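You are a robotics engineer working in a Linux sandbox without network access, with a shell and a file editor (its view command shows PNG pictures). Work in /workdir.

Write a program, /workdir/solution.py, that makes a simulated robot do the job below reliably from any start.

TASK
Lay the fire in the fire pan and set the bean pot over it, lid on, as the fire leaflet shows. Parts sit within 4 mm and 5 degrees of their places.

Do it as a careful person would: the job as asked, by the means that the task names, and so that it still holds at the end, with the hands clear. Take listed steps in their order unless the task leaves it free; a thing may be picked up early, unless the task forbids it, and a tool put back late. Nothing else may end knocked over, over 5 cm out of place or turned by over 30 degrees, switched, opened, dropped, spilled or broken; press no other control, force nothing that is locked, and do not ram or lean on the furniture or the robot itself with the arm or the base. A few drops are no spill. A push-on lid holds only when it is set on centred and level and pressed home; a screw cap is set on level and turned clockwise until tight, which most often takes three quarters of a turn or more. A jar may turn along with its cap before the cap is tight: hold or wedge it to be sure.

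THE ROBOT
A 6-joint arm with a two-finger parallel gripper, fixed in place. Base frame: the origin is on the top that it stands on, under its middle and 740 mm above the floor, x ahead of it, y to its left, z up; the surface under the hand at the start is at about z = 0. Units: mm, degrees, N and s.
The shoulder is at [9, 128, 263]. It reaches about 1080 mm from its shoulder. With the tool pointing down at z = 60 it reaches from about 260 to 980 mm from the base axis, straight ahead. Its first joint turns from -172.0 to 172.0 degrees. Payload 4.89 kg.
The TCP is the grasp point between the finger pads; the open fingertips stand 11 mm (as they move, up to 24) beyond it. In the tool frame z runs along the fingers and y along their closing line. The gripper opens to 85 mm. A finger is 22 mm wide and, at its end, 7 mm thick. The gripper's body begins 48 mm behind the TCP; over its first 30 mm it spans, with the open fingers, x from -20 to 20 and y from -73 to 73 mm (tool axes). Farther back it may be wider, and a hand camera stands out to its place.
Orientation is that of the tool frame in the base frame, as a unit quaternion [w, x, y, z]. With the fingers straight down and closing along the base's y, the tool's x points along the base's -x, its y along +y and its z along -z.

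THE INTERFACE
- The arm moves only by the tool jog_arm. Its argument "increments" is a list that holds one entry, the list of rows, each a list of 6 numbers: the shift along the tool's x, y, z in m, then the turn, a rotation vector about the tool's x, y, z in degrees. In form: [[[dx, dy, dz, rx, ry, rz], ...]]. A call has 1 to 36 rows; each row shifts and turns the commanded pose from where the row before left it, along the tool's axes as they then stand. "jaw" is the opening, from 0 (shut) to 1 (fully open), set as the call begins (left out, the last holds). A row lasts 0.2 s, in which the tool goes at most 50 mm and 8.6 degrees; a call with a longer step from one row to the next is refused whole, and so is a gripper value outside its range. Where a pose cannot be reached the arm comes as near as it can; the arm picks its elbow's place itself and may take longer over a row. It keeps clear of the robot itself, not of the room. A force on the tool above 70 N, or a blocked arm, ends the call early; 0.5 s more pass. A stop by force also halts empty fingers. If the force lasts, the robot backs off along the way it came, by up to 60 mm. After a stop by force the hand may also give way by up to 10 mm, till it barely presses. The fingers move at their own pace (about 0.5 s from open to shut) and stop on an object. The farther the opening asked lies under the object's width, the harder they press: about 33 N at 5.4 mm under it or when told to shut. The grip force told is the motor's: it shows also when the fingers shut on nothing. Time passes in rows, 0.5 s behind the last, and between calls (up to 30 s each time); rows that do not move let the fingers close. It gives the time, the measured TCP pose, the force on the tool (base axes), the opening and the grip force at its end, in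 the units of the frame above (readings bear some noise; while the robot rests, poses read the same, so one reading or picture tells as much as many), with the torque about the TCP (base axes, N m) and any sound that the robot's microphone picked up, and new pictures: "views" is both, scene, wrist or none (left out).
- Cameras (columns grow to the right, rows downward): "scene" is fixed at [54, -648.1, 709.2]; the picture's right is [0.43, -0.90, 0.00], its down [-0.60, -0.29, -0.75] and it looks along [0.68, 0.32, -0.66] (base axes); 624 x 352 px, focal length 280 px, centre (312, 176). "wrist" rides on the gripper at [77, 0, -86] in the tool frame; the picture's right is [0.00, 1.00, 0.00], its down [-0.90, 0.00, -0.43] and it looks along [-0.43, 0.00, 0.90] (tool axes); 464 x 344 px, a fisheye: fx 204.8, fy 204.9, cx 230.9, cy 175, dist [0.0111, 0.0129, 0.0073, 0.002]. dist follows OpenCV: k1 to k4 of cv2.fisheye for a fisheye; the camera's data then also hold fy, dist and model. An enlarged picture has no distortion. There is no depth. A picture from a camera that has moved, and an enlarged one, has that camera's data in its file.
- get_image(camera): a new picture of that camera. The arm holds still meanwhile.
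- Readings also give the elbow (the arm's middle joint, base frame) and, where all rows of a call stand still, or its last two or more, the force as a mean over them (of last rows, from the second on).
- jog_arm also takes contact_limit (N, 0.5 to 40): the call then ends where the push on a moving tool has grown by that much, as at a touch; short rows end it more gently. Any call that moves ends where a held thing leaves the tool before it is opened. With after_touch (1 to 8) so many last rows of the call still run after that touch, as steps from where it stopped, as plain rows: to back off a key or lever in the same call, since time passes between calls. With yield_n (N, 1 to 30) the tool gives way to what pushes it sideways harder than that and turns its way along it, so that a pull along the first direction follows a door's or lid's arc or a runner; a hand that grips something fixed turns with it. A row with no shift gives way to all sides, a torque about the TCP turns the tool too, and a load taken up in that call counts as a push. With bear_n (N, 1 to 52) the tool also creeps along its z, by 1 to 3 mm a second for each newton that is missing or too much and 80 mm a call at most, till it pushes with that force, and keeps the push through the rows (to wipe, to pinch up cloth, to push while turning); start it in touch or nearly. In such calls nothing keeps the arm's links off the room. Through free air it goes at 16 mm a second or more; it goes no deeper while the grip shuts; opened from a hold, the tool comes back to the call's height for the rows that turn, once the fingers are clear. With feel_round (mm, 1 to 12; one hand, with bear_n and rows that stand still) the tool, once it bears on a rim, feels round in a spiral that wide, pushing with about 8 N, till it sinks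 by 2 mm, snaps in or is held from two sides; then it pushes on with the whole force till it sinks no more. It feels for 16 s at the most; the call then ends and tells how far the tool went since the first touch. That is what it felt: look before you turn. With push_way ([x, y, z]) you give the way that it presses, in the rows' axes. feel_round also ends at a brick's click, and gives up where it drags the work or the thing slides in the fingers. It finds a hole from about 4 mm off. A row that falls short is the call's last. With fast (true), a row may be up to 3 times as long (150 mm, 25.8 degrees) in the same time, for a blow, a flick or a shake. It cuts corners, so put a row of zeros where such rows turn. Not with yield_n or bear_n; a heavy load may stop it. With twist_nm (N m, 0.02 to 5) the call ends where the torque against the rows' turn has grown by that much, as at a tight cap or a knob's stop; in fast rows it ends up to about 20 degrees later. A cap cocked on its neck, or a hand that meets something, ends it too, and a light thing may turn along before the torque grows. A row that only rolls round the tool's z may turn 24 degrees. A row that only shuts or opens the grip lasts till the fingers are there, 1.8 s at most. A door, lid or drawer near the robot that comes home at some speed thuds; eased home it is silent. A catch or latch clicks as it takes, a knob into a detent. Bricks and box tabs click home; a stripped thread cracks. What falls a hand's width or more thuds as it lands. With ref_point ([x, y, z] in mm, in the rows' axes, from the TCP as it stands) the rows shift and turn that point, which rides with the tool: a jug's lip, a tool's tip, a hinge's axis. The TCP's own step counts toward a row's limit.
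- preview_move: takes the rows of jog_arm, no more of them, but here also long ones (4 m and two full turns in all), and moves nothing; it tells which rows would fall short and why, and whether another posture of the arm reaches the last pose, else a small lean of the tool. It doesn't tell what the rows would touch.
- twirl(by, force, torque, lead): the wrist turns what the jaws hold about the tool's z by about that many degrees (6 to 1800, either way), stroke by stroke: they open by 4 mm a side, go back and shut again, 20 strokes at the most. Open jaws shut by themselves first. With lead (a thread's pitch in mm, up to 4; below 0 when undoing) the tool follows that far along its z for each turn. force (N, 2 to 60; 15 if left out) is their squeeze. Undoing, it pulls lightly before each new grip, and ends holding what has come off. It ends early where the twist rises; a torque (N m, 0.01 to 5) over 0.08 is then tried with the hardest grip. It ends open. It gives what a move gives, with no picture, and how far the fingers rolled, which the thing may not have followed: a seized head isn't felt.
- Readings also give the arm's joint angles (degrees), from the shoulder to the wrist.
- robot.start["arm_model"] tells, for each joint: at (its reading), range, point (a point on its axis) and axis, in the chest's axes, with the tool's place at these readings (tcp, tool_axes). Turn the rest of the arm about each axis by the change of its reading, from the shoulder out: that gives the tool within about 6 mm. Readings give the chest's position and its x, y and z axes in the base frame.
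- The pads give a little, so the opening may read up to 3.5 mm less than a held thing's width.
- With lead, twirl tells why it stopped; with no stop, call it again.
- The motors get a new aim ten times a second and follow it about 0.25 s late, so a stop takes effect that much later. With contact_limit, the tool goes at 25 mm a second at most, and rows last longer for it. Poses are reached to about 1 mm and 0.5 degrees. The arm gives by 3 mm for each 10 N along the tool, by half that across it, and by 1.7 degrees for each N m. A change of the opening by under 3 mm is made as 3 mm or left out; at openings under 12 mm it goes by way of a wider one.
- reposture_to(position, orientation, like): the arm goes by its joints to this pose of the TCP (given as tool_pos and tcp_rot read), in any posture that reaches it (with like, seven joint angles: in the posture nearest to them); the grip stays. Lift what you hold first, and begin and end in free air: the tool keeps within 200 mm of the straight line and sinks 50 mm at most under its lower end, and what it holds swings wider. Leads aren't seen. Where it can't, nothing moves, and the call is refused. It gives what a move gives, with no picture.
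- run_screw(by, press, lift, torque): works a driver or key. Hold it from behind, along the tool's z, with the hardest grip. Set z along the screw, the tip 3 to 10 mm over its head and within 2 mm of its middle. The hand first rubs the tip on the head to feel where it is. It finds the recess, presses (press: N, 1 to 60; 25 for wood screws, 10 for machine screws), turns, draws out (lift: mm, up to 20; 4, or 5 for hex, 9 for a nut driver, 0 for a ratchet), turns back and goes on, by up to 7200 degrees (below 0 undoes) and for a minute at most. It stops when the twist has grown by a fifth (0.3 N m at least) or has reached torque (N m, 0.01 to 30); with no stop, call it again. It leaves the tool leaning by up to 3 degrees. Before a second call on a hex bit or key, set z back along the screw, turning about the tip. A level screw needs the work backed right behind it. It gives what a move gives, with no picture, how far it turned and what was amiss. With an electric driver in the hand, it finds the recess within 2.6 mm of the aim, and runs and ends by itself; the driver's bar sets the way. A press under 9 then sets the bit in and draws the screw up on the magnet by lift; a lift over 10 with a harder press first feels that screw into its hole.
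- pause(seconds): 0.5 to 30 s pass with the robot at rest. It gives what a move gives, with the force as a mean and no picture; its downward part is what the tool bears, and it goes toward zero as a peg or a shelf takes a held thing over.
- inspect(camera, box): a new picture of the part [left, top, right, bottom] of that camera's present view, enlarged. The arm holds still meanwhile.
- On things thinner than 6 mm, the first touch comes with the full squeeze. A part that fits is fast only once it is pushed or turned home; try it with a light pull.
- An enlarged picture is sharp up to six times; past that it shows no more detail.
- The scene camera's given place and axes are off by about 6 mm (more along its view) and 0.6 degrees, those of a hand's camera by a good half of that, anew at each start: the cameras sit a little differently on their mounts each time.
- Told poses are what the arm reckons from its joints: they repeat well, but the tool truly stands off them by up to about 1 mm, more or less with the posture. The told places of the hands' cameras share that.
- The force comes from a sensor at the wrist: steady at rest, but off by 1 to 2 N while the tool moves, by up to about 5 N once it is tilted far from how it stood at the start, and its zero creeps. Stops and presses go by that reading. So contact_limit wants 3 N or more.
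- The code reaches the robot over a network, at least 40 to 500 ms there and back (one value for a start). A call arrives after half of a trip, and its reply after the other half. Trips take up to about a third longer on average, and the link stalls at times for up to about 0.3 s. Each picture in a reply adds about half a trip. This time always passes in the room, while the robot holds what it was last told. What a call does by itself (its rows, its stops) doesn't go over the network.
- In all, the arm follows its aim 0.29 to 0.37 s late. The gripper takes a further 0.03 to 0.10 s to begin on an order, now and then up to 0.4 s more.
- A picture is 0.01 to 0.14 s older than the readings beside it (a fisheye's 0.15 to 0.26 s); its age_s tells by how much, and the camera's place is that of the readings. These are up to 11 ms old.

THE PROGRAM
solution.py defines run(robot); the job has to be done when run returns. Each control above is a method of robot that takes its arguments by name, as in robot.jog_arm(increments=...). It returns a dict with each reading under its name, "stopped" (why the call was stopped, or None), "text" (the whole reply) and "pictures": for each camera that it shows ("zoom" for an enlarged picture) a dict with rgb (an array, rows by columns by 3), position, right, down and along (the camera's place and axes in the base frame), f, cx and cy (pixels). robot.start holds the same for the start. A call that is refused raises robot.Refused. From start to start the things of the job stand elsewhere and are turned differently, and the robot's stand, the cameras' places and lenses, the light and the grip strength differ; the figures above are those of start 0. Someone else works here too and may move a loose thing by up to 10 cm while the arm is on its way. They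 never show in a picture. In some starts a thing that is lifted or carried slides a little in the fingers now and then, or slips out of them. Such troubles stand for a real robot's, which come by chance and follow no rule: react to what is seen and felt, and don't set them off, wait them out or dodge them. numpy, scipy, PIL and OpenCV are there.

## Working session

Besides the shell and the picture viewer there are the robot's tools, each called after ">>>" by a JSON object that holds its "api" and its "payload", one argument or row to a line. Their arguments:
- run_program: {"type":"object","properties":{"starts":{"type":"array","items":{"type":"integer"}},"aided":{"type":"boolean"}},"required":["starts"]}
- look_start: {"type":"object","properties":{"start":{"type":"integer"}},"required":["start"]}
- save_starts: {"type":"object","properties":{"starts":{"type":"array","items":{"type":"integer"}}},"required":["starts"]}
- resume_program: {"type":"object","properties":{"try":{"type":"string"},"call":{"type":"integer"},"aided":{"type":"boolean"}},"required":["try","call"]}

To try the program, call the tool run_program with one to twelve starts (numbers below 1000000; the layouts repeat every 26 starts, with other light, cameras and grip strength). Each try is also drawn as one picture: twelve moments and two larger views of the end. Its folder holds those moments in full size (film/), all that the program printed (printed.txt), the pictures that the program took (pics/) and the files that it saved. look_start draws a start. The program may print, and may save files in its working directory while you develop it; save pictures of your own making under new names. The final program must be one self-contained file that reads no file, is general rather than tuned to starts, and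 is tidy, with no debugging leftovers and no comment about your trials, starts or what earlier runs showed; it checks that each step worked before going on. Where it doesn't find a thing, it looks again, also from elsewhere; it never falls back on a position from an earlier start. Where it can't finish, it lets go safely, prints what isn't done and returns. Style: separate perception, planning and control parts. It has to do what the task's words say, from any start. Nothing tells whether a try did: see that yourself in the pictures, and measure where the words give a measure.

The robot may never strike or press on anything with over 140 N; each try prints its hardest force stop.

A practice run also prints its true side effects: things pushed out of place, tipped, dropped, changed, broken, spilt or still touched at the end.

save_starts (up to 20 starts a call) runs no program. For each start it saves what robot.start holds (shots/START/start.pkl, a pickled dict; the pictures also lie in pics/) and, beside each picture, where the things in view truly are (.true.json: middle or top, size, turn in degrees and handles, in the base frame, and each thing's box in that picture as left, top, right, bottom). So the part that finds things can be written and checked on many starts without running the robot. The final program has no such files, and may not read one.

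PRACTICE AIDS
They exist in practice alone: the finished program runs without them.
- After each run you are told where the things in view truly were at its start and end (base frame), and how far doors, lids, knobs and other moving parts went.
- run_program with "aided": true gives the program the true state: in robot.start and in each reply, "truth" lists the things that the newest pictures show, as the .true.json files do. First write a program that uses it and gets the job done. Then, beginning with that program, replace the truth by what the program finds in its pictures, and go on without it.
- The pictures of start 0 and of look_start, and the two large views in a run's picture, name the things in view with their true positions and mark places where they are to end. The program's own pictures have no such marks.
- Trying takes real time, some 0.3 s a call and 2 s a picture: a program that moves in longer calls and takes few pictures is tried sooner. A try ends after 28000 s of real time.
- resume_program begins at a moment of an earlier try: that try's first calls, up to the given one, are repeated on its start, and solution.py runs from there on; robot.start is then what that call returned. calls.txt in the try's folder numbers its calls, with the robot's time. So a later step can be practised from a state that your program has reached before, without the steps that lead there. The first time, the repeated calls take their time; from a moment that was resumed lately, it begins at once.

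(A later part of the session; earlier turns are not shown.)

```bash
cd /workdir; cat src/40_kin.py src/50_arm.py
```

```text
# ======================================================================================
# Planning
# ======================================================================================

DOWN = turn(Y * 180)
HOVER = 45.0        # how far back from a grip the hand looks, and lets off after it
TRAVEL_FLOOR = 75.0     # nothing is carried lower than this, in case a part has been moved unseen


class Kinematics:
    """Which poses the arm reaches in the posture that it starts in, and the ways between them."""

    ELBOW_RANGE, WRIST_RADIUS, ROLL_LIMIT, LIMB_RADIUS = (14.0, 154.0), 200.0, 170.0, 60.0

    def __init__(self, start):
        model = start["arm_model"]
        points, axes = np.array(model["point"]), np.array(model["axis"])
        wrist = points[6] + axes[6] * ((points[5] - points[6]) @ axes[6])
        self.shoulder = points[0] + start["chest position"]
        self.upper, self.fore, self.link = (np.linalg.norm(np.cross(b - a, axes[1])) for a, b in
                                            ((points[1], points[3]), (points[3], points[4]), (points[4], wrist)))
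        self.offset = (wrist - points[0]) @ axes[1]
        self.length = np.linalg.norm(model["tcp"] - wrist)

    def outward(self, point):
        return unit((point - self.shoulder) * (1, 1, 0))

    def _wrist(self, pose):
        """The wrist's middle from the shoulder, the elbow's axis and the direction of the wrist's link."""
        wrist = pose[:3, 3] - self.length * pose[:3, 2] - self.shoulder
        swing = np.arctan2(wrist[1], wrist[0]) - np.arcsin(min(1, self.offset / max(np.hypot(*wrist[:2]), 1e-6)))
        side = np.array([-np.sin(swing), np.cos(swing), 0])
        return wrist, side, unit(np.cross(pose[:3, 2], side))

    def joints(self, pose):
        """The wrist's distance from the base axis, the elbow's bend and the hand's roll."""
        wrist, side, link = self._wrist(pose)
        span = np.linalg.norm(wrist - self.offset * side - self.link * link)
        bend = (span ** 2 - self.upper ** 2 - self.fore ** 2) / (2 * self.upper * self.fore)
        roll = np.arctan2(link @ pose[:3, 1], -link @ pose[:3, 0])
        return np.hypot(*wrist[:2]), np.degrees(np.arccos(np.clip(bend, -1, 1))), np.degrees(roll)

    def limbs(self, pose):
        """Points along the middle of the wrist's three housings."""
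        wrist, side, link = self._wrist(pose)
        knee = wrist - self.link * link
        corners = np.array([wrist + 40 * pose[:3, 2], wrist, knee, knee - (self.offset + 20) * side])
        return self.shoulder + np.linspace(corners[:-1], corners[1:], 5).reshape(-1, 3)

    def leeway(self, pose):
        """How far the pose lies within the arm's limits, roughly in degrees; negative if it is out of reach."""
        radius, bend, roll = self.joints(pose)
        low, high = self.ELBOW_RANGE
        return min((radius - self.WRIST_RADIUS) / 2, bend - low, 2 * (high - bend), self.ROLL_LIMIT - abs(roll))

    def path(self, poses, pace=45.0):
        """Straight ways from pose to pose in steps of one row, turning the way that the wrist allows."""
        steps = []
        for a, b in zip(poses, poses[1:]):
            change = b @ inverse(a)
            yaw = yaw_of(change)
            lean = rotation_vector(change @ turn(Z * -yaw))
            yaw += 360 * round((self.joints(a)[2] - self.joints(b)[2] - yaw) / 360)
            offset = b[:3, 3] - a[:3, 3]
            swing = np.hypot(yaw, np.linalg.norm(lean))
            count = int(np.ceil(max(np.linalg.norm(offset) / pace, swing / 8.0) - 1e-3))
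            for share in np.arange(1, count + 1) / max(count, 1):
                pose = turn(lean * share) @ turn(Z * yaw * share) @ a
                pose[:3, 3] = a[:3, 3] + offset * share
                steps.append(pose)
        return steps or [poses[-1]]


@dataclass(frozen=True, eq=False)
class Grip:
    """The tool's pose in a part's frame, the part's width there, and the opening to come with."""
    pose: np.ndarray
    width: float
    opening: int
    cost: float


def _pinches(frame, width, floor, leans, plays=(10, 5), inset=8.0, cost=0.0):
    """Grips that close along the y of `frame`, `inset` mm behind the fingertips, which stay above `floor`."""
    for flip, lean, play in itertools.product((0, 180), sorted({*leans, *np.negative(leans)}), plays):
        dip = inset * np.cos(np.radians(lean)) + 11 * abs(np.sin(np.radians(lean)))
        pose = shift(z=max(0, floor + dip - frame[2, 3])) @ frame @ turn(Z * flip) @ DOWN @ turn(Y * lean)
        yield Grip(pose @ shift(z=inset - finger_reach(width)), width, round(width + 2 * play),
                   cost + 0.2 * (plays[0] - play))


@lru_cache(maxsize=None)
def grips(kind):
    def spun(step, end=180):
        return [turn(Z * angle) for angle in range(0, end, step)]

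    if kind is GRATE:
        sets = [_pinches(turn(Z * 90), 69.5, 2.5, (0, 10, 20), plays=(4,))]
    elif kind is STARTER:
        sets = [_pinches(spin @ shift(z=-3), STARTER_SIDE, -11, (0, 15, 30, 45), (10, 5, 3)) for spin in spun(90)]
    elif kind is STICK:
        sets = [_pinches(shift(x), STICK_SIDE, -5.5, (0, 10, 20, 30, 40), (9, 5, 3), cost=abs(x) / 25)
                for x in (0, -16, 16, -32, 32, -40, 40)]
    elif kind is LEG:
        sets = [_pinches(spin @ shift(z=COLLAR_TOP - 2), 20, 0, (0, 15), plays=(8, 5)) for spin in spun(30)]
    elif kind is RING:
        sets = [_pinches(spin @ shift(y=42), 17.5, floor, (0, 12, 24, 36), plays=(7, 4), cost=cost)
                for spin in spun(90, 360) for floor, cost in ((-6, 0), (2, 3))]
    elif kind is POT:
        sets = [_pinches(spin @ shift(y=48), 3, 38, (0, 10, 20), plays=(7,)) for spin in spun(15, 360)]
    else:
        sets = [_pinches(spin @ shift(z=KNOB_TOP - 8), 20.6, 18, (0, 15, 30, 40, 50)) for spin in spun(15)]
    return [grip for each in sets for grip in each if Thing(kind, inverse(grip.pose)).nearest(
        hand_shape(grip.opening).points, 5.0) > 1]


class Planner:
    """Chooses grips, viewpoints and routes that keep the hand clear of all that is known."""

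    def __init__(self, kinematics, scene, eye):
        self.kinematics, self.scene, self.eye = kinematics, scene, eye

    def distances(self, pose, opening, held=None, without=(), enough=20.0):
        """How near the hand, with what it holds, comes to the table and to each thing."""
        points = apply(pose, hand_shape(round(opening)).points)
        things, extra = [self.scene.mat, *self.scene.shunned, *self.scene.things(*without)], []
        if held:
            load = apply(pose, held.points)
            points, extra = np.vstack([points, load]), [Thing(SHOULDER_SPACE, np.eye(4)).nearest(load, enough)]
        limbs, girth = self.kinematics.limbs(pose), self.kinematics.LIMB_RADIUS
        for thing in things:
            near = points[points[:, 2] < thing.position[2] + thing.shape.radius + enough]
            extra.append(min(thing.nearest(near, enough), thing.nearest(limbs, enough + girth) - girth))
        return np.array([min(points[:, 2].min(), enough), *extra])

    def _strain(self, pose):
        """The cost of working at a pose, for its lean and for how near it is to the arm's limits."""
        leeway = min(self.kinematics.leeway(each) for each in (pose, pose @ shift(z=-HOVER), shift(z=30) @ pose))
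        lean = 180 - tilt_of(pose)
        if leeway < 0 or lean > 62:
            return np.inf
        return lean / 12 + max(0, 12 - leeway) / 4 + abs(self.kinematics.joints(pose)[2]) / 300

    def _crowding(self, pose, opening, without):
        """The cost of coming to a grip or leaving it with open fingers, for what stands close by."""
        gaps = np.min([self.distances(pose @ shift(z=-back), opening, None, without, 8.0)
                       for back in (0, HOVER / 2, HOVER)], axis=0)
        return np.inf if gaps.min() < 1 else ((8 - gaps) ** 2).sum() / 12

    def _placings(self, kind, hold, goal):
        """The tool's poses that put a part at its goal, with their costs; `hold` is the tool in the part's frame."""
        poses = [goal @ turn(Z * angle) @ hold for angle in np.arange(0, 360, kind.period or 30)]
        return sorted(((self._strain(pose), pose) for pose in poses), key=lambda pair: pair[0])

    def placing(self, held, opening, goal, start):
        """The best pose of the tool for setting down what it holds, or None."""
        roll = self.kinematics.joints(start)[2]
        options = [(strain + self._crowding(pose, opening, ()) + abs(self.kinematics.joints(pose)[2] - roll) / 200, pose)
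                   for strain, pose in self._placings(held.shape, inverse(held.pose), goal) if strain < np.inf]
        cost, pose = min(options, key=lambda pair: pair[0], default=(np.inf, None))
        return pose if cost < np.inf else None

    def grip(self, part, goal, allowed):
        """The best grip, of those `allowed`, with which the part can be both taken and set at its goal, or None."""
        best = (np.inf, None)
        options = [(grip.cost + self._strain(part.pose @ grip.pose), grip) for grip in grips(part.shape)]
        for cost, grip in sorted(options, key=lambda pair: pair[0]):
            if cost >= best[0]:
                break
            cost += self._crowding(part.pose @ grip.pose, grip.opening, [part])
            for strain, pose in self._placings(part.shape, grip.pose, goal) if cost < best[0] else []:
                if cost + strain < best[0] - 0.1:
                    total = cost + strain + self._crowding(pose, grip.opening, [part])
                    if total < best[0] and allowed(grip):
                        best = total, grip
        return best[1]

    def viewpoint(self, points, attitudes, rays, distance, opening, without=()):
        """A pose from which the camera sees the points along one of the `rays` (tool axes), or None."""
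        best, target = (0.0, None), (points.min(axis=0) + points.max(axis=0)) / 2
        for rank, (attitude, ray) in enumerate(itertools.product(attitudes, rays)):
            pose = attitude.copy()
            pose[:3, 3] = target - pose[:3, :3] @ (self.eye + unit(np.array(ray)) * distance)
            if best[0] < 1 - 0.02 * rank and self.kinematics.leeway(pose) > 2:
                hidden = [thing.hides(apply(pose, self.eye), points) for thing in self.scene.things(*without)]
                merit = 1 - np.any(hidden, axis=0).mean() - 0.02 * rank
                if merit > best[0] and self.distances(pose, opening).min() > 15:
                    best = merit, pose
        return best[1]

    def overhead(self, target, yaw):
        """Attitudes of the tool for looking down at a place, the least leaning first."""
        across = np.cross(self.kinematics.outward(target), Z)
        return [turn(across * lean) @ turn(Z * yaw) @ DOWN for lean in (0, 12, -12, 24, -24, 36, -36)]

    def route(self, start, goal, opening, held=None):
        """Poses that lead from start to goal over all that stands between, or None."""
        def room(pose):
            return self.distances(pose, opening, held).min()

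        def free(poses, margin):
            return all(self.kinematics.leeway(pose) > -4 and room(pose) >= margin
                       for pose in self.kinematics.path(poses, 22.0))

        def climb(end, height):
            outward = self.kinematics.outward(end[:3, 3])
            outward *= np.sign(550 - (end[:3, 3] - self.kinematics.shoulder) @ outward)
            for aside in (0, 40, 80, 120, 160, 200):
                moved = shift(*outward * aside) @ end
                poses = [end, moved, shift(z=max(0, height - end[2, 3])) @ moved]
                if free(poses, min(10.0, room(end) - 2)):
                    return poses

        def lowest(pose):
            points = hand_shape(round(opening)).points
            return apply(pose, np.vstack([points, held.points]) if held else points)[:, 2].min()

        near = gap(start, goal)[0] < 200 or min(lowest(start), lowest(goal)) > TRAVEL_FLOOR
        if near and free([start, goal], min(18.0, room(start) - 1, room(goal) - 1)):
            return [goal]
        least = TRAVEL_FLOOR + max(pose[2, 3] - lowest(pose) for pose in (start, goal))
        for height in np.arange(least, 460, 25):
            up, down = climb(start, height), climb(goal, height)
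            if up and down and free([up[-1], down[-1]], 18.0):
                return up[1:] + down[::-1]
        return None


# ======================================================================================
# Control
# ======================================================================================

class Trouble(Exception):
    """A step went otherwise than planned."""


class Arm:
    """Moves the tool through poses and keeps the readings."""

    FULL_OPENING, MOST_ROWS = 85.0, 36

    def __init__(self, robot):
        self.robot, self.mount = robot, np.eye(4)
        self.kinematics = Kinematics(robot.start)
        self._read(robot.start)
        self.aim = self.pose
        self._first_view = View(robot.start["pictures"]["wrist"], self.hand, self.mount)
        self.eye = apply(inverse(self.pose), self._first_view.eye)

    def _read(self, reply):
        w, x, y, z = reply["tcp_rot"]
        self.pose = shift(*reply["tool_pos"])
        self.pose[:3, :3] = Rotation.from_quat([x, y, z, w]).as_matrix()
        self.opening = float(np.clip(reply["grip_width"], 0, self.FULL_OPENING))
        self.force = np.array(reply.get("mean force", reply["contact_force"]), float)
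        self.reply = reply

    @property
    def hand(self):
        return Thing(hand_shape(round(self.opening)), self.pose)

    def _rows(self, poses):
        steps = [inverse(a) @ b for a, b in zip([self.aim, *poses], poses)]
        return [[[*map(float, step[:3, 3] / 1000), *map(float, rotation_vector(step))] for step in steps]]

    def follow(self, poses, **options):
        """Go through the poses, one row each. Tells whether the arm got to the last of them."""
        for first in range(0, len(poses), self.MOST_ROWS):
            part = poses[first:first + self.MOST_ROWS]
            self._read(self.robot.jog_arm(increments=self._rows(part), **options))
            if self.reply["stopped"] or "out of reach" in self.reply["text"]:
                self.aim = self.pose
                return False
            self.aim = part[-1]
        return True

    def go(self, *goals, pace=45.0, **options):
        return self.follow(self.kinematics.path([self.aim, *goals], pace), **options)

    def trued(self, goal):
        """The aim that brings the tool to a pose near its present one, for all that the arm sags."""
        return goal @ inverse(self.pose) @ self.aim

    def set_opening(self, opening):
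        return self.follow([self.aim], jaw=opening / self.FULL_OPENING)

    def wide_view(self):
        return View(self.robot.get_image(camera="wrist")["pictures"]["wrist"], self.hand, self.mount)

    def zoom(self, box):
        picture = self.robot.inspect(camera="wrist", box=[int(value) for value in box])["pictures"]["zoom"]
        return View(picture, self.hand, self.mount)

    def view(self, points, margin=10.0):
        """A picture from the hand's camera, enlarged as far as it still takes in the points."""
        wide = self._first_view
        height, width = wide.colour.shape[:2]
        pixels = np.clip(wide.project(apply(wide.hand.pose @ inverse(self.pose), points)), 0, (width, height))
        low, high = pixels.min(axis=0) - margin, pixels.max(axis=0) + margin
        if (high - low).max() > 300:
            return self.wide_view()
        half = np.clip((high - low).max() / 2, 38, 125)
        middle = np.clip((low + high) / 2, half, (width - half, height - half))
        return self.zoom([*(middle - half), *(middle + half)])
```

```bash
cd /workdir; cat src/55_job.py dev/debug.py dev/mk.sh dev/util.py
```

```text
class Builder:
    """Carries out the leaflet's steps, checking each one."""

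    SURVEY_BOX, SURVEY_RAY = (106, 0, 356, 250), (-0.09, 0, 1)
    TRIES = 6

    def __init__(self, robot):
        self.robot, self.arm, self.steps = robot, Arm(robot), leaflet_steps()
        self.scene = self.planner = self.held = self.grip = None

    # ---- moving and looking

    def move(self, goal, opening=None):
        """Take the hand to a pose, over whatever is in the way."""
        arm, options = self.arm, {}
        if opening is not None and abs(opening - arm.opening) > 1:
            options["jaw"] = opening / arm.FULL_OPENING
        route = self.planner.route(arm.aim, goal, max(arm.opening, opening or 0), self.held)
        if route is None:
            raise Trouble("there is no clear way for the hand")
        if not arm.go(*route, pace=35.0 if self.held else 45.0, **options):
            raise Trouble(f"the arm stopped on its way ({arm.reply['stopped'] or 'out of reach'})")

    def look_down(self, target, distance, yaw, attitudes=None):
        """A broad picture of a place from above; None if the camera can't be brought there."""
        attitudes = attitudes or self.planner.overhead(target, yaw)
        pose = self.planner.viewpoint(target[None], attitudes, [self.SURVEY_RAY], distance, self.arm.FULL_OPENING,
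                                      self.scene.things(self.scene.fixtures[0]))
        if pose is None:
            return None
        self.move(pose, self.arm.FULL_OPENING)
        return self.arm.zoom(self.SURVEY_BOX)

    def sweep(self, aside=-20.0, distance=400.0, spin=0.0):
        """Pictures from above, all along the mat."""
        frame = self.scene.mat.pose
        views = [self.look_down(apply(frame, (x, aside, MAT_TOP)), distance, yaw_of(frame) + spin)
                 for x in (-280, -90, 100, 290)]
        return [view for view in views if view]

    def find_workplace(self):
        """Find the mat in the first pictures, or else by looking around."""
        arm = self.arm
        views = [View(picture, arm.hand) for picture in self.robot.start["pictures"].values()]
        for bearing in (0, -45, 45, None):
            mat = find_mat(views)
            if mat:
                self.scene = Scene(mat, self.steps)
                self.planner = Planner(arm.kinematics, self.scene, arm.eye)
                return
            if bearing is not None:
                arm.go(turn(Z * bearing) @ shift(550, 0, 450) @ DOWN)
                views.append(arm.wide_view())
        raise Trouble("the mat is nowhere to be seen")

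    def survey(self):
        """Find the pan, true the camera on it, and find the parts."""
        scene = self.scene
        for aside, spin in ((-20, 0), (60, 30), (-60, -30)):
            views = self.sweep(aside, spin=spin)
            if scene.find_pan(views):
                break
        else:
            raise Trouble("the pan is nowhere to be seen")
        middle, frame = scene.pan.position + Z * PAN_RIM, scene.pan.pose[:3, :3]
        close = [self.look_down(middle, distance, 0, [turn(frame @ lean) @ turn(Z * (yaw_of(scene.pan.pose) + spin)) @ DOWN])
                 for spin, lean, distance in ((-80, (0, 0, 0), 300), (0, (0, -22, 0), 290), (80, (0, 0, 0), 300))]
        calibrate(scene.pan, [view for view in close + views if view and view.shows(scene.pan.points).mean() > 0.6])
        scene.trace_mat(views)
        scene.update(views + [view for view in close if view][1:2])
        if any(scene.lacking(step.kind) for step in self.steps):
            scene.update(self.sweep(40, 360, 25))

    def look_around(self, place, kind):
        """Look for a part that was last known near a place: there first, then everywhere, from several sides."""
        scene, yaw = self.scene, yaw_of(self.scene.mat.pose)
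        if place is not None:
            side = scene.mat.pose[:3, 1]
            views = [self.look_down(place * (1, 1, 0) + side * aside, 380, yaw) for aside in (-50, 50)]
            scene.update([view for view in views if view])
        for aside, distance, spin in ((-20, 400, 0), (50, 360, 30), (-80, 360, -30)):
            if not scene.lacking(kind):
                return
            scene.update(self.sweep(aside, distance, spin))
            if any(part.shape is kind for part in scene.loose):
                return

    # ---- taking a part

    def choose(self, step):
        """The loose part to use for a step, and the grip for it: the nearest one that can be taken."""
        scene = self.scene
        if not any(part.shape is step.kind for part in scene.loose):
            self.look_around(None, step.kind)
        parts = [part for part in scene.loose if part.shape is step.kind]
        for part in sorted(parts, key=lambda part: gap(part.pose, scene.pan.pose)[0]):
            grip = self.planner.grip(part, scene.goal(step), lambda grip: True)
            if grip:
                return part, grip
        raise Trouble("no grip on it is free" if parts else "it is nowhere to be seen")

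    def confirm(self, part, views):
        if not self.scene.confirm(part, views):
            self.scene.loose.remove(part)
            self.arm.go(shift(z=30) @ self.arm.aim)
            self.look_around(part.position, part.shape)
            raise Trouble("it is no longer where it was")

    def take(self, step):
        arm, scene = self.arm, self.scene
        part, grip = self.choose(step)
        rays = [(x, y, 1) for x in (-0.15, -0.4, 0.1) for y in (0.45, -0.45)] + [(-0.15, 0, 1)]
        pose = self.planner.viewpoint(part.points[::7], [part.pose @ grip.pose], rays, 190 + part.shape.radius,
                                      grip.opening, [part])
        views = []
        if pose is not None:
            self.move(pose, grip.opening)
            views.append(arm.view(part.points))
            self.confirm(part, views)
        self.move(part.pose @ grip.pose @ shift(z=-HOVER), grip.opening)
        views.append(arm.view(part.points))
        self.confirm(part, views)
        pick = part.pose @ grip.pose
        hover, target = arm.trued(pick @ shift(z=-HOVER)), arm.trued(pick)
        if not arm.go(hover, target, pace=5.0, contact_limit=6.0):
            arm.go(hover)
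            raise Trouble("the fingers met something on their way to it")
        hold = inverse(arm.pose) @ part.pose
        arm.set_opening(0)
        if abs(arm.opening + 1 - grip.width) > 5:
            arm.set_opening(grip.opening)
            arm.go(hover)
            raise Trouble("the fingers did not close on it as they should")
        scene.loose.remove(part)
        self.held, self.grip = Thing(part.shape, hold), grip
        self.lift(HOLDER_HEIGHT + 15 if part.shape is LEG else 25)

    def lift(self, height):
        if not self.arm.go(shift(z=height) @ self.arm.aim, pace=10.0):
            raise Trouble("it did not lift")

    # ---- laying it

    def sight(self, step, goal):
        """Measure the held part and its place in one picture; gives the place."""
        arm, scene = self.arm, self.scene
        part = self.held.moved(arm.pose)
        view = arm.view(np.vstack([part.points, apply(goal, step.kind.points)]))
        held, share = find_in_hand(self.held, view, scene.things())
        if share < 0.3:
            raise Trouble("it can't be made out in the fingers")
        self.held = held
        return scene.drift(step, view, held.moved(arm.pose)) @ scene.goal(step)

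    def lay(self, step):
        arm, scene = self.arm, self.scene
        goal = scene.goal(step)
        place = self.planner.placing(self.held, self.grip.opening, goal, arm.aim)
        if place is None:
            raise Trouble("there is no room for the hand at its place")
        spin = inverse(goal) @ place @ self.held.pose
        self.move(shift(z=step.entry + 25) @ place)
        for clear in (10, 4):
            goal = self.sight(step, goal)
            place = goal @ spin @ inverse(self.held.pose)
            arm.go(arm.trued(shift(z=step.entry + clear) @ place), pace=8.0)
        seat = arm.trued(place)
        touched = not arm.go(shift(z=-3) @ seat, pace=1.5, contact_limit=4.0)
        proud = (arm.pose @ self.held.pose)[2, 3] - goal[2, 3]
        self.release(step)

    def release(self, step):
        arm, scene = self.arm, self.scene
        step.part, self.held = self.held.moved(arm.pose), None
        arm.set_opening(self.grip.opening)
        arm.go(arm.aim @ shift(z=-HOVER), pace=12.0)
        view = arm.view(step.part.points)
        goal = scene.goal(step)
        guess = level(*step.part.position[:2], goal[2, 3], yaw_of(step.part.pose))
        seen, share = settle(step.kind, guess, [view], scene.things(step.part), 4.0)
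        step.part.pose = seen.pose

    def build(self):
        self.find_workplace()
        self.survey()
        for step in self.steps:
            for attempt in range(self.TRIES):
                try:
                    self.take(step)
                    break
                except Trouble as trouble:
                    print(step.name, trouble)
                    if self.held:
                        raise
            self.lay(step)
        self.arm.go(shift(z=60) @ self.arm.aim)


def run(robot):
    Builder(robot).build()


# ---- development hooks
import pickle, time, traceback
np.set_printoptions(precision=2, suppress=True, linewidth=200)
_B = []
_N = [0]
def _pp(pose): return f"{pose[:3,3]} yaw {yaw_of(pose):.1f} tilt {tilt_of(pose):.1f}"
def _draw(tag, view, things, others=()):
    im = (255*(view.picture['rgb'][..., ::-1]/255.)**0.75).astype(np.uint8)
    im = cv2.resize(im, None, fx=1.5, fy=1.5, interpolation=cv2.INTER_CUBIC)
    for t, col in zip(things, [(0,0,255)]+[(0,255,255)]*20):
        px = visible_outline(t, view, [o for o in [*things, *others] if o is not t])[1]
        for u, v in (px + 0.5) * 1.5 - 0.5: cv2.circle(im, (int(u*16), int(v*16)), 10, col, -1, cv2.LINE_AA, 4)
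    _N[0] += 1
    cv2.imwrite(f"d{_N[0]:03d}_{tag}.jpg", im)
    return _N[0]
def _wrap(owner, name, after):
    inner = getattr(owner, name) if owner else globals()[name]
    def outer(*a, **k):
        r = inner(*a, **k); after(r, *a, **k); return r
    if owner: setattr(owner, name, outer)
    else: globals()[name] = outer
def _follow(r, arm, poses, **o):
    e = inverse(poses[-1]) @ arm.pose
    if o or not r: print(f"    jog {len(poses)} {o} ok={r} t={arm.reply.get('time_s')} at {arm.pose[:3,3]} err {arm.pose[:3,3]-poses[-1][:3,3]} {rotation_vector(e)} w={arm.opening} F={arm.force} M={arm.reply.get('moment')} {arm.reply['stopped'] or ''}" + (' TEXT '+arm.reply['text'][:400] if not r and not arm.reply['stopped'] else '') + (' SOUND '+str(arm.reply['sound']) if arm.reply.get('sound') else ''))
_wrap(Arm, 'follow', _follow)
def _confirm(r, scene, part, views):
    n = _draw('look_'+part.shape.name, views[-1], [part], scene.things(part))
    print(f"  [{n}] confirm {part.shape.name} {r} {_pp(part.pose)} sup {[round(float(support(part,[v],scene.things(part))[0]),2) for v in views]}")
_wrap(Scene, 'confirm', _confirm)
def _inhand(r, held, view, others):
    d = r[0].pose @ inverse(held.pose)
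    print(f"  inhand {held.shape.name} share {r[1]:.2f} shift {r[0].position-held.position} rot {rotation_vector(d)} world {_pp(view.hand.pose @ r[0].pose)}")
_wrap(None, 'find_in_hand', _inhand)
def _drift(r, scene, step, view, held):
    n = _draw('hand_'+step.kind.name, view, [held]+[b.moved(r) for b in scene.bearers(step)], scene.things(*scene.bearers(step), scene.pan))
    print(f"  [{n}] drift {r[:2,3]}")
_wrap(Scene, 'drift', _drift)
def _update(r, scene, views):
    print('  update:', [(p.shape.name, *p.position.round().astype(int).tolist()) + ((f'T{tilt_of(p.pose):.0f}',) if tilt_of(p.pose) > 4 else ()) for p in scene.loose])
_wrap(Scene, 'update', _update)
_wrap(None, 'calibrate', lambda r, t, v: print('  calibrate', len(v), _pp(t.pose), v[0].mount[:3,3], rotation_vector(v[0].mount)))
_wrap(Builder, 'choose', lambda r, b, step: print(f"== {step.name} t={b.arm.reply.get('time_s')} cpu={time.process_time():.0f}: {_pp(r[0].pose)} grip at {r[1].pose[:3,3]} lean {180-tilt_of(r[0].pose@r[1].pose):.0f} open {r[1].opening} joints {np.array(b.arm.kinematics.joints(r[0].pose@r[1].pose))}"))
_LAST = []
_wrap(Arm, 'view', lambda r, *a, **k: _LAST.append(r))
def _release(r, b, step, *a, **k):
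    if not step.part: return
    n = _draw('laid_'+step.kind.name, _LAST[-1], [step.part], b.scene.things(step.part)); del _LAST[:]
    e = inverse(b.scene.pan.pose @ step.place) @ step.part.pose
    print(f"  [{n}] LAID {step.name} off {e[:3,3]} yaw {wrap(yaw_of(e), step.kind.period or 1e-9):.1f} tilt {tilt_of(e):.1f}")
_wrap(Builder, 'release', _release)
cd /workdir; cat src/[1-5]*.py > dev/lib.py; cat dev/lib.py dev/debug.py "$@" > solution.py; python -c "import solution"
import pickle, sys, glob, json, time
sys.path.insert(0,'/workdir/dev')
from lib import *
import lib
np.set_printoptions(precision=2, suppress=True, linewidth=160)
def load(folder):
    out, truth, mat, model = pickle.load(open(folder+'/views.pkl','rb'))
    mount = np.eye(4)
    views = {}
    for tag, pic, pose, opening in out:
        views.setdefault(tag, []).append(View(pic, Thing(hand_shape(round(opening)), pose), mount))
    return views, truth, mat, mount
def draw(view, things, scale=2, others=None, gamma=0.7):
    im = (255*(view.picture['rgb'][..., ::-1]/255.)**gamma).astype(np.uint8)
    im = cv2.resize(im, None, fx=scale, fy=scale, interpolation=cv2.INTER_CUBIC)
    for t in things:
        lines = t.shape.outline(apply(inverse(t.pose), view.eye))
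        p = apply(t.pose, lines[:, :3])
        p = p[view.shows(p, [o for o in (others if others is not None else things) if o is not t])]
        for u, v in (view.project(p) + 0.5) * scale - 0.5 if len(p) else []:
            cv2.circle(im, (int(u*16), int(v*16)), 12, (0, 0, 255), -1, cv2.LINE_AA, 4)
    return im
def sheet(ims, cols, path):
    from mont import mont
    cv2.imwrite(path, mont(ims, cols))
def tpose(t):
    return level(*t['centre'], t['yaw'])
```

```bash
cd /workdir; sh dev/mk.sh; ls runs; ls -la solution.py
```

```text
002_start1
004_start3
005_start3
006_start3
007_start3
008_start4
009_start4
010_start4
011_start3
011_start5
012_start0
012_start10
012_start17
012_start2
012_start21
012_start23
012_start5
012_start8
013_start3
-rw-r--r-- 1 agent agent 72090 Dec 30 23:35 solution.py
```

>>> {"api": "run_program", "payload": {
  "starts": [3]
}}

```text
start 3: the program crashed; ended at 366 s after 245 calls; force stops 0; side effects: bf ring is still touched; picture: runs/014_start3/film.png
truly, at the start (base frame, mm): fire grate middle [800.0, 143.0, 18.0], turned 0.0 degrees; fire starter middle [367.0, -79.0, 27.0], turned 130.0 degrees; kindling stick middle [476.0, -37.0, 21.0], turned -180.0 degrees; kindling stick middle [513.0, -103.0, 21.0], turned -22.0 degrees; kindling stick middle [790.0, 10.0, 21.0], turned 0.0 degrees; kindling stick middle [790.0, -39.0, 21.0], turned 0.0 degrees; kindling stick middle [790.0, -88.0, 21.0], turned 0.0 degrees; kindling stick middle [947.0, 10.0, 21.0], turned 0.0 degrees; kindling stick middle [947.0, -39.0, 21.0], turned 0.0 degrees; kindling stick middle [947.0, -88.0, 21.0], turned 0.0 degrees; steel leg middle [430.0, 33.0, 76.0], turned 0.0 degrees; steel leg middle [430.0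, 88.0, 76.0], turned 0.0 degrees; steel leg middle [430.0, 143.0, 76.0], turned 0.0 degrees; steel leg middle [430.0, 198.0, 76.0], turned 0.0 degrees; pot ring middle [280.0, 123.0, 25.0], turned 0.0 degrees; blue bean pot middle [950.0, 133.0, 40.0], turned 0.0 degrees
truly, at the end (base frame, mm): fire grate middle [595.0, 113.0, 22.0], turned 0.0 degrees; fire starter middle [595.0, 113.0, 42.0], turned 180.0 degrees; kindling stick middle [594.0, 153.0, 36.0], turned 180.0 degrees; kindling stick middle [556.0, 113.0, 54.0], turned 90.0 degrees; kindling stick middle [592.0, 70.0, 36.0], turned 0.0 degrees; kindling stick middle [636.0, 113.0, 54.0], turned 90.0 degrees; kindling stick middle [596.0, 73.0, 72.0], turned 0.0 degrees; kindling stick middle [595.0, 153.0, 72.0], turned 0.0 degrees; kindling stick middle [635.0, 114.0, 90.0], turned 90.0 degrees; kindling stick middle [555.0, 113.0, 90.0], turned 90.0 degrees; steel leg middle [679.0, 30.0, 80.0], turned 0.0 degrees; steel leg middle [679.0, 196.0, 80.0], turned 1.0 degrees; steel leg middle [512.0, 195.0, 80.0], turned 0.0 degrees; pot ring middle [280.0, 124.0, 49.0], turned 1.0 degrees; blue bean pot middle [950.0, 133.0, 40.0], turned 0.0 degrees; blue pot lid middle [265.0, -54.0, 31.0], turned 0.0 degrees
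0.6 0.3 0. ] M=[-0.02, 0.11, 0.0] 
    jog 1 {'jaw': 0.0} ok=True t=340.2 at [430.8 196.9 138.4] err [ 0.7   1.14 -0.63] [0.17 0.18 0.08] w=20.0 F=[0.57 0.45 0.58] M=[-0.08, 0.08, -0.01] 
  inhand leg share 0.88 shift [-0.11 -0.59  0.78] rot [-0.28 -0.11 -0.1 ] world [511.96  27.77  70.62] yaw -30.1 tilt 0.1
  [68] drift [-0.01  0.01]
  inhand leg share 0.91 shift [-0.21  0.21 -0.05] rot [-0.    0.21  0.01] world [513.06  29.98  56.57] yaw -29.5 tilt 0.5
  [69] drift [0.54 0.29]
    jog 26 {'contact_limit': 4.0} ok=False t=352.1 at [513.7  28.9 142.1] err [0.64 0.08 5.09] [0.12 0.02 0.01] w=20.0 F=[0.7 0.3 1.2] M=[-0.06, 0.09, 0.03] stopped in row 24: the force on the tool changed by as much as was asked; the commanded pose now lies on the row's line, as far along as the tool got
    jog 1 {'jaw': 0.4235294117647059} ok=True t=353.2 at [513.7  28.9 142. ] err [ 0.   0.  -0.1] [0. 0. 0.] w=35.6 F=[0.49 0.3  0.59] M=[-0.02, 0.05, 0.03] 
  [70] LAID a leg off [0.63 0.08 1.1 ] yaw 0.0 tilt 0.1
== the pot ring t=354.7 cpu=38: [278.99 122.14  19.54] yaw 0.0 tilt 0.4 grip at [ 6.64 42.   20.69] lean 24 open 32 joints [364.51 144.53   4.63]
    jog 5 {'jaw': 0.3764705882352941} ok=True t=357.3 at [393.   -7.  193.7] err [-0.25  0.11 -0.21] [ 0.02 -0.46  0.29] w=31.5 F=[ 1.6  0.  -0.4] M=[0.02, 0.25, 0.0] 
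  [71] confirm ring True [279.75 122.69  19.77] yaw 0.1 tilt 0.3 sup [0.92]
  [72] confirm ring True [280.39 122.27  20.75] yaw 0.1 tilt 0.2 sup [0.9, 0.95]
    jog 10 {'contact_limit': 6.0} ok=True t=363.0 at [287.5 164.5  41.7] err [ 0.55  0.92 -0.06] [0.08 0.13 0.54] w=31.5 F=[1.6 0.  0. ] M=[0.02, 0.23, 0.03] 
    jog 1 {'jaw': 0.0} ok=True t=364.1 at [287.6 164.5  41.8] err [0.65 0.92 0.04] [-0.04  0.13  0.52] w=17.9 F=[1.21 0.28 0.71] M=[0.08, 0.11, 0.02] 
Traceback (most recent call last):
  File "solution.py", line 1407, in run
    Builder(robot).build()
    ~~~~~~~~~~~~~~~~~~~~^^
  File "solution.py", line 1402, in build
    self.lay(step)
    ~~~~~~~~^^^^^^
  File "solution.py", line 1369, in lay
    self.move(shift(z=step.entry + 25) @ place)
    ~~~~~~~~~^^^^^^^^^^^^^^^^^^^^^^^^^^^^^^^^^^
  File "solution.py", line 1227, in move
    raise Trouble("there is no clear way for the hand")
<run_path>.Trouble: there is no clear way for the hand
```

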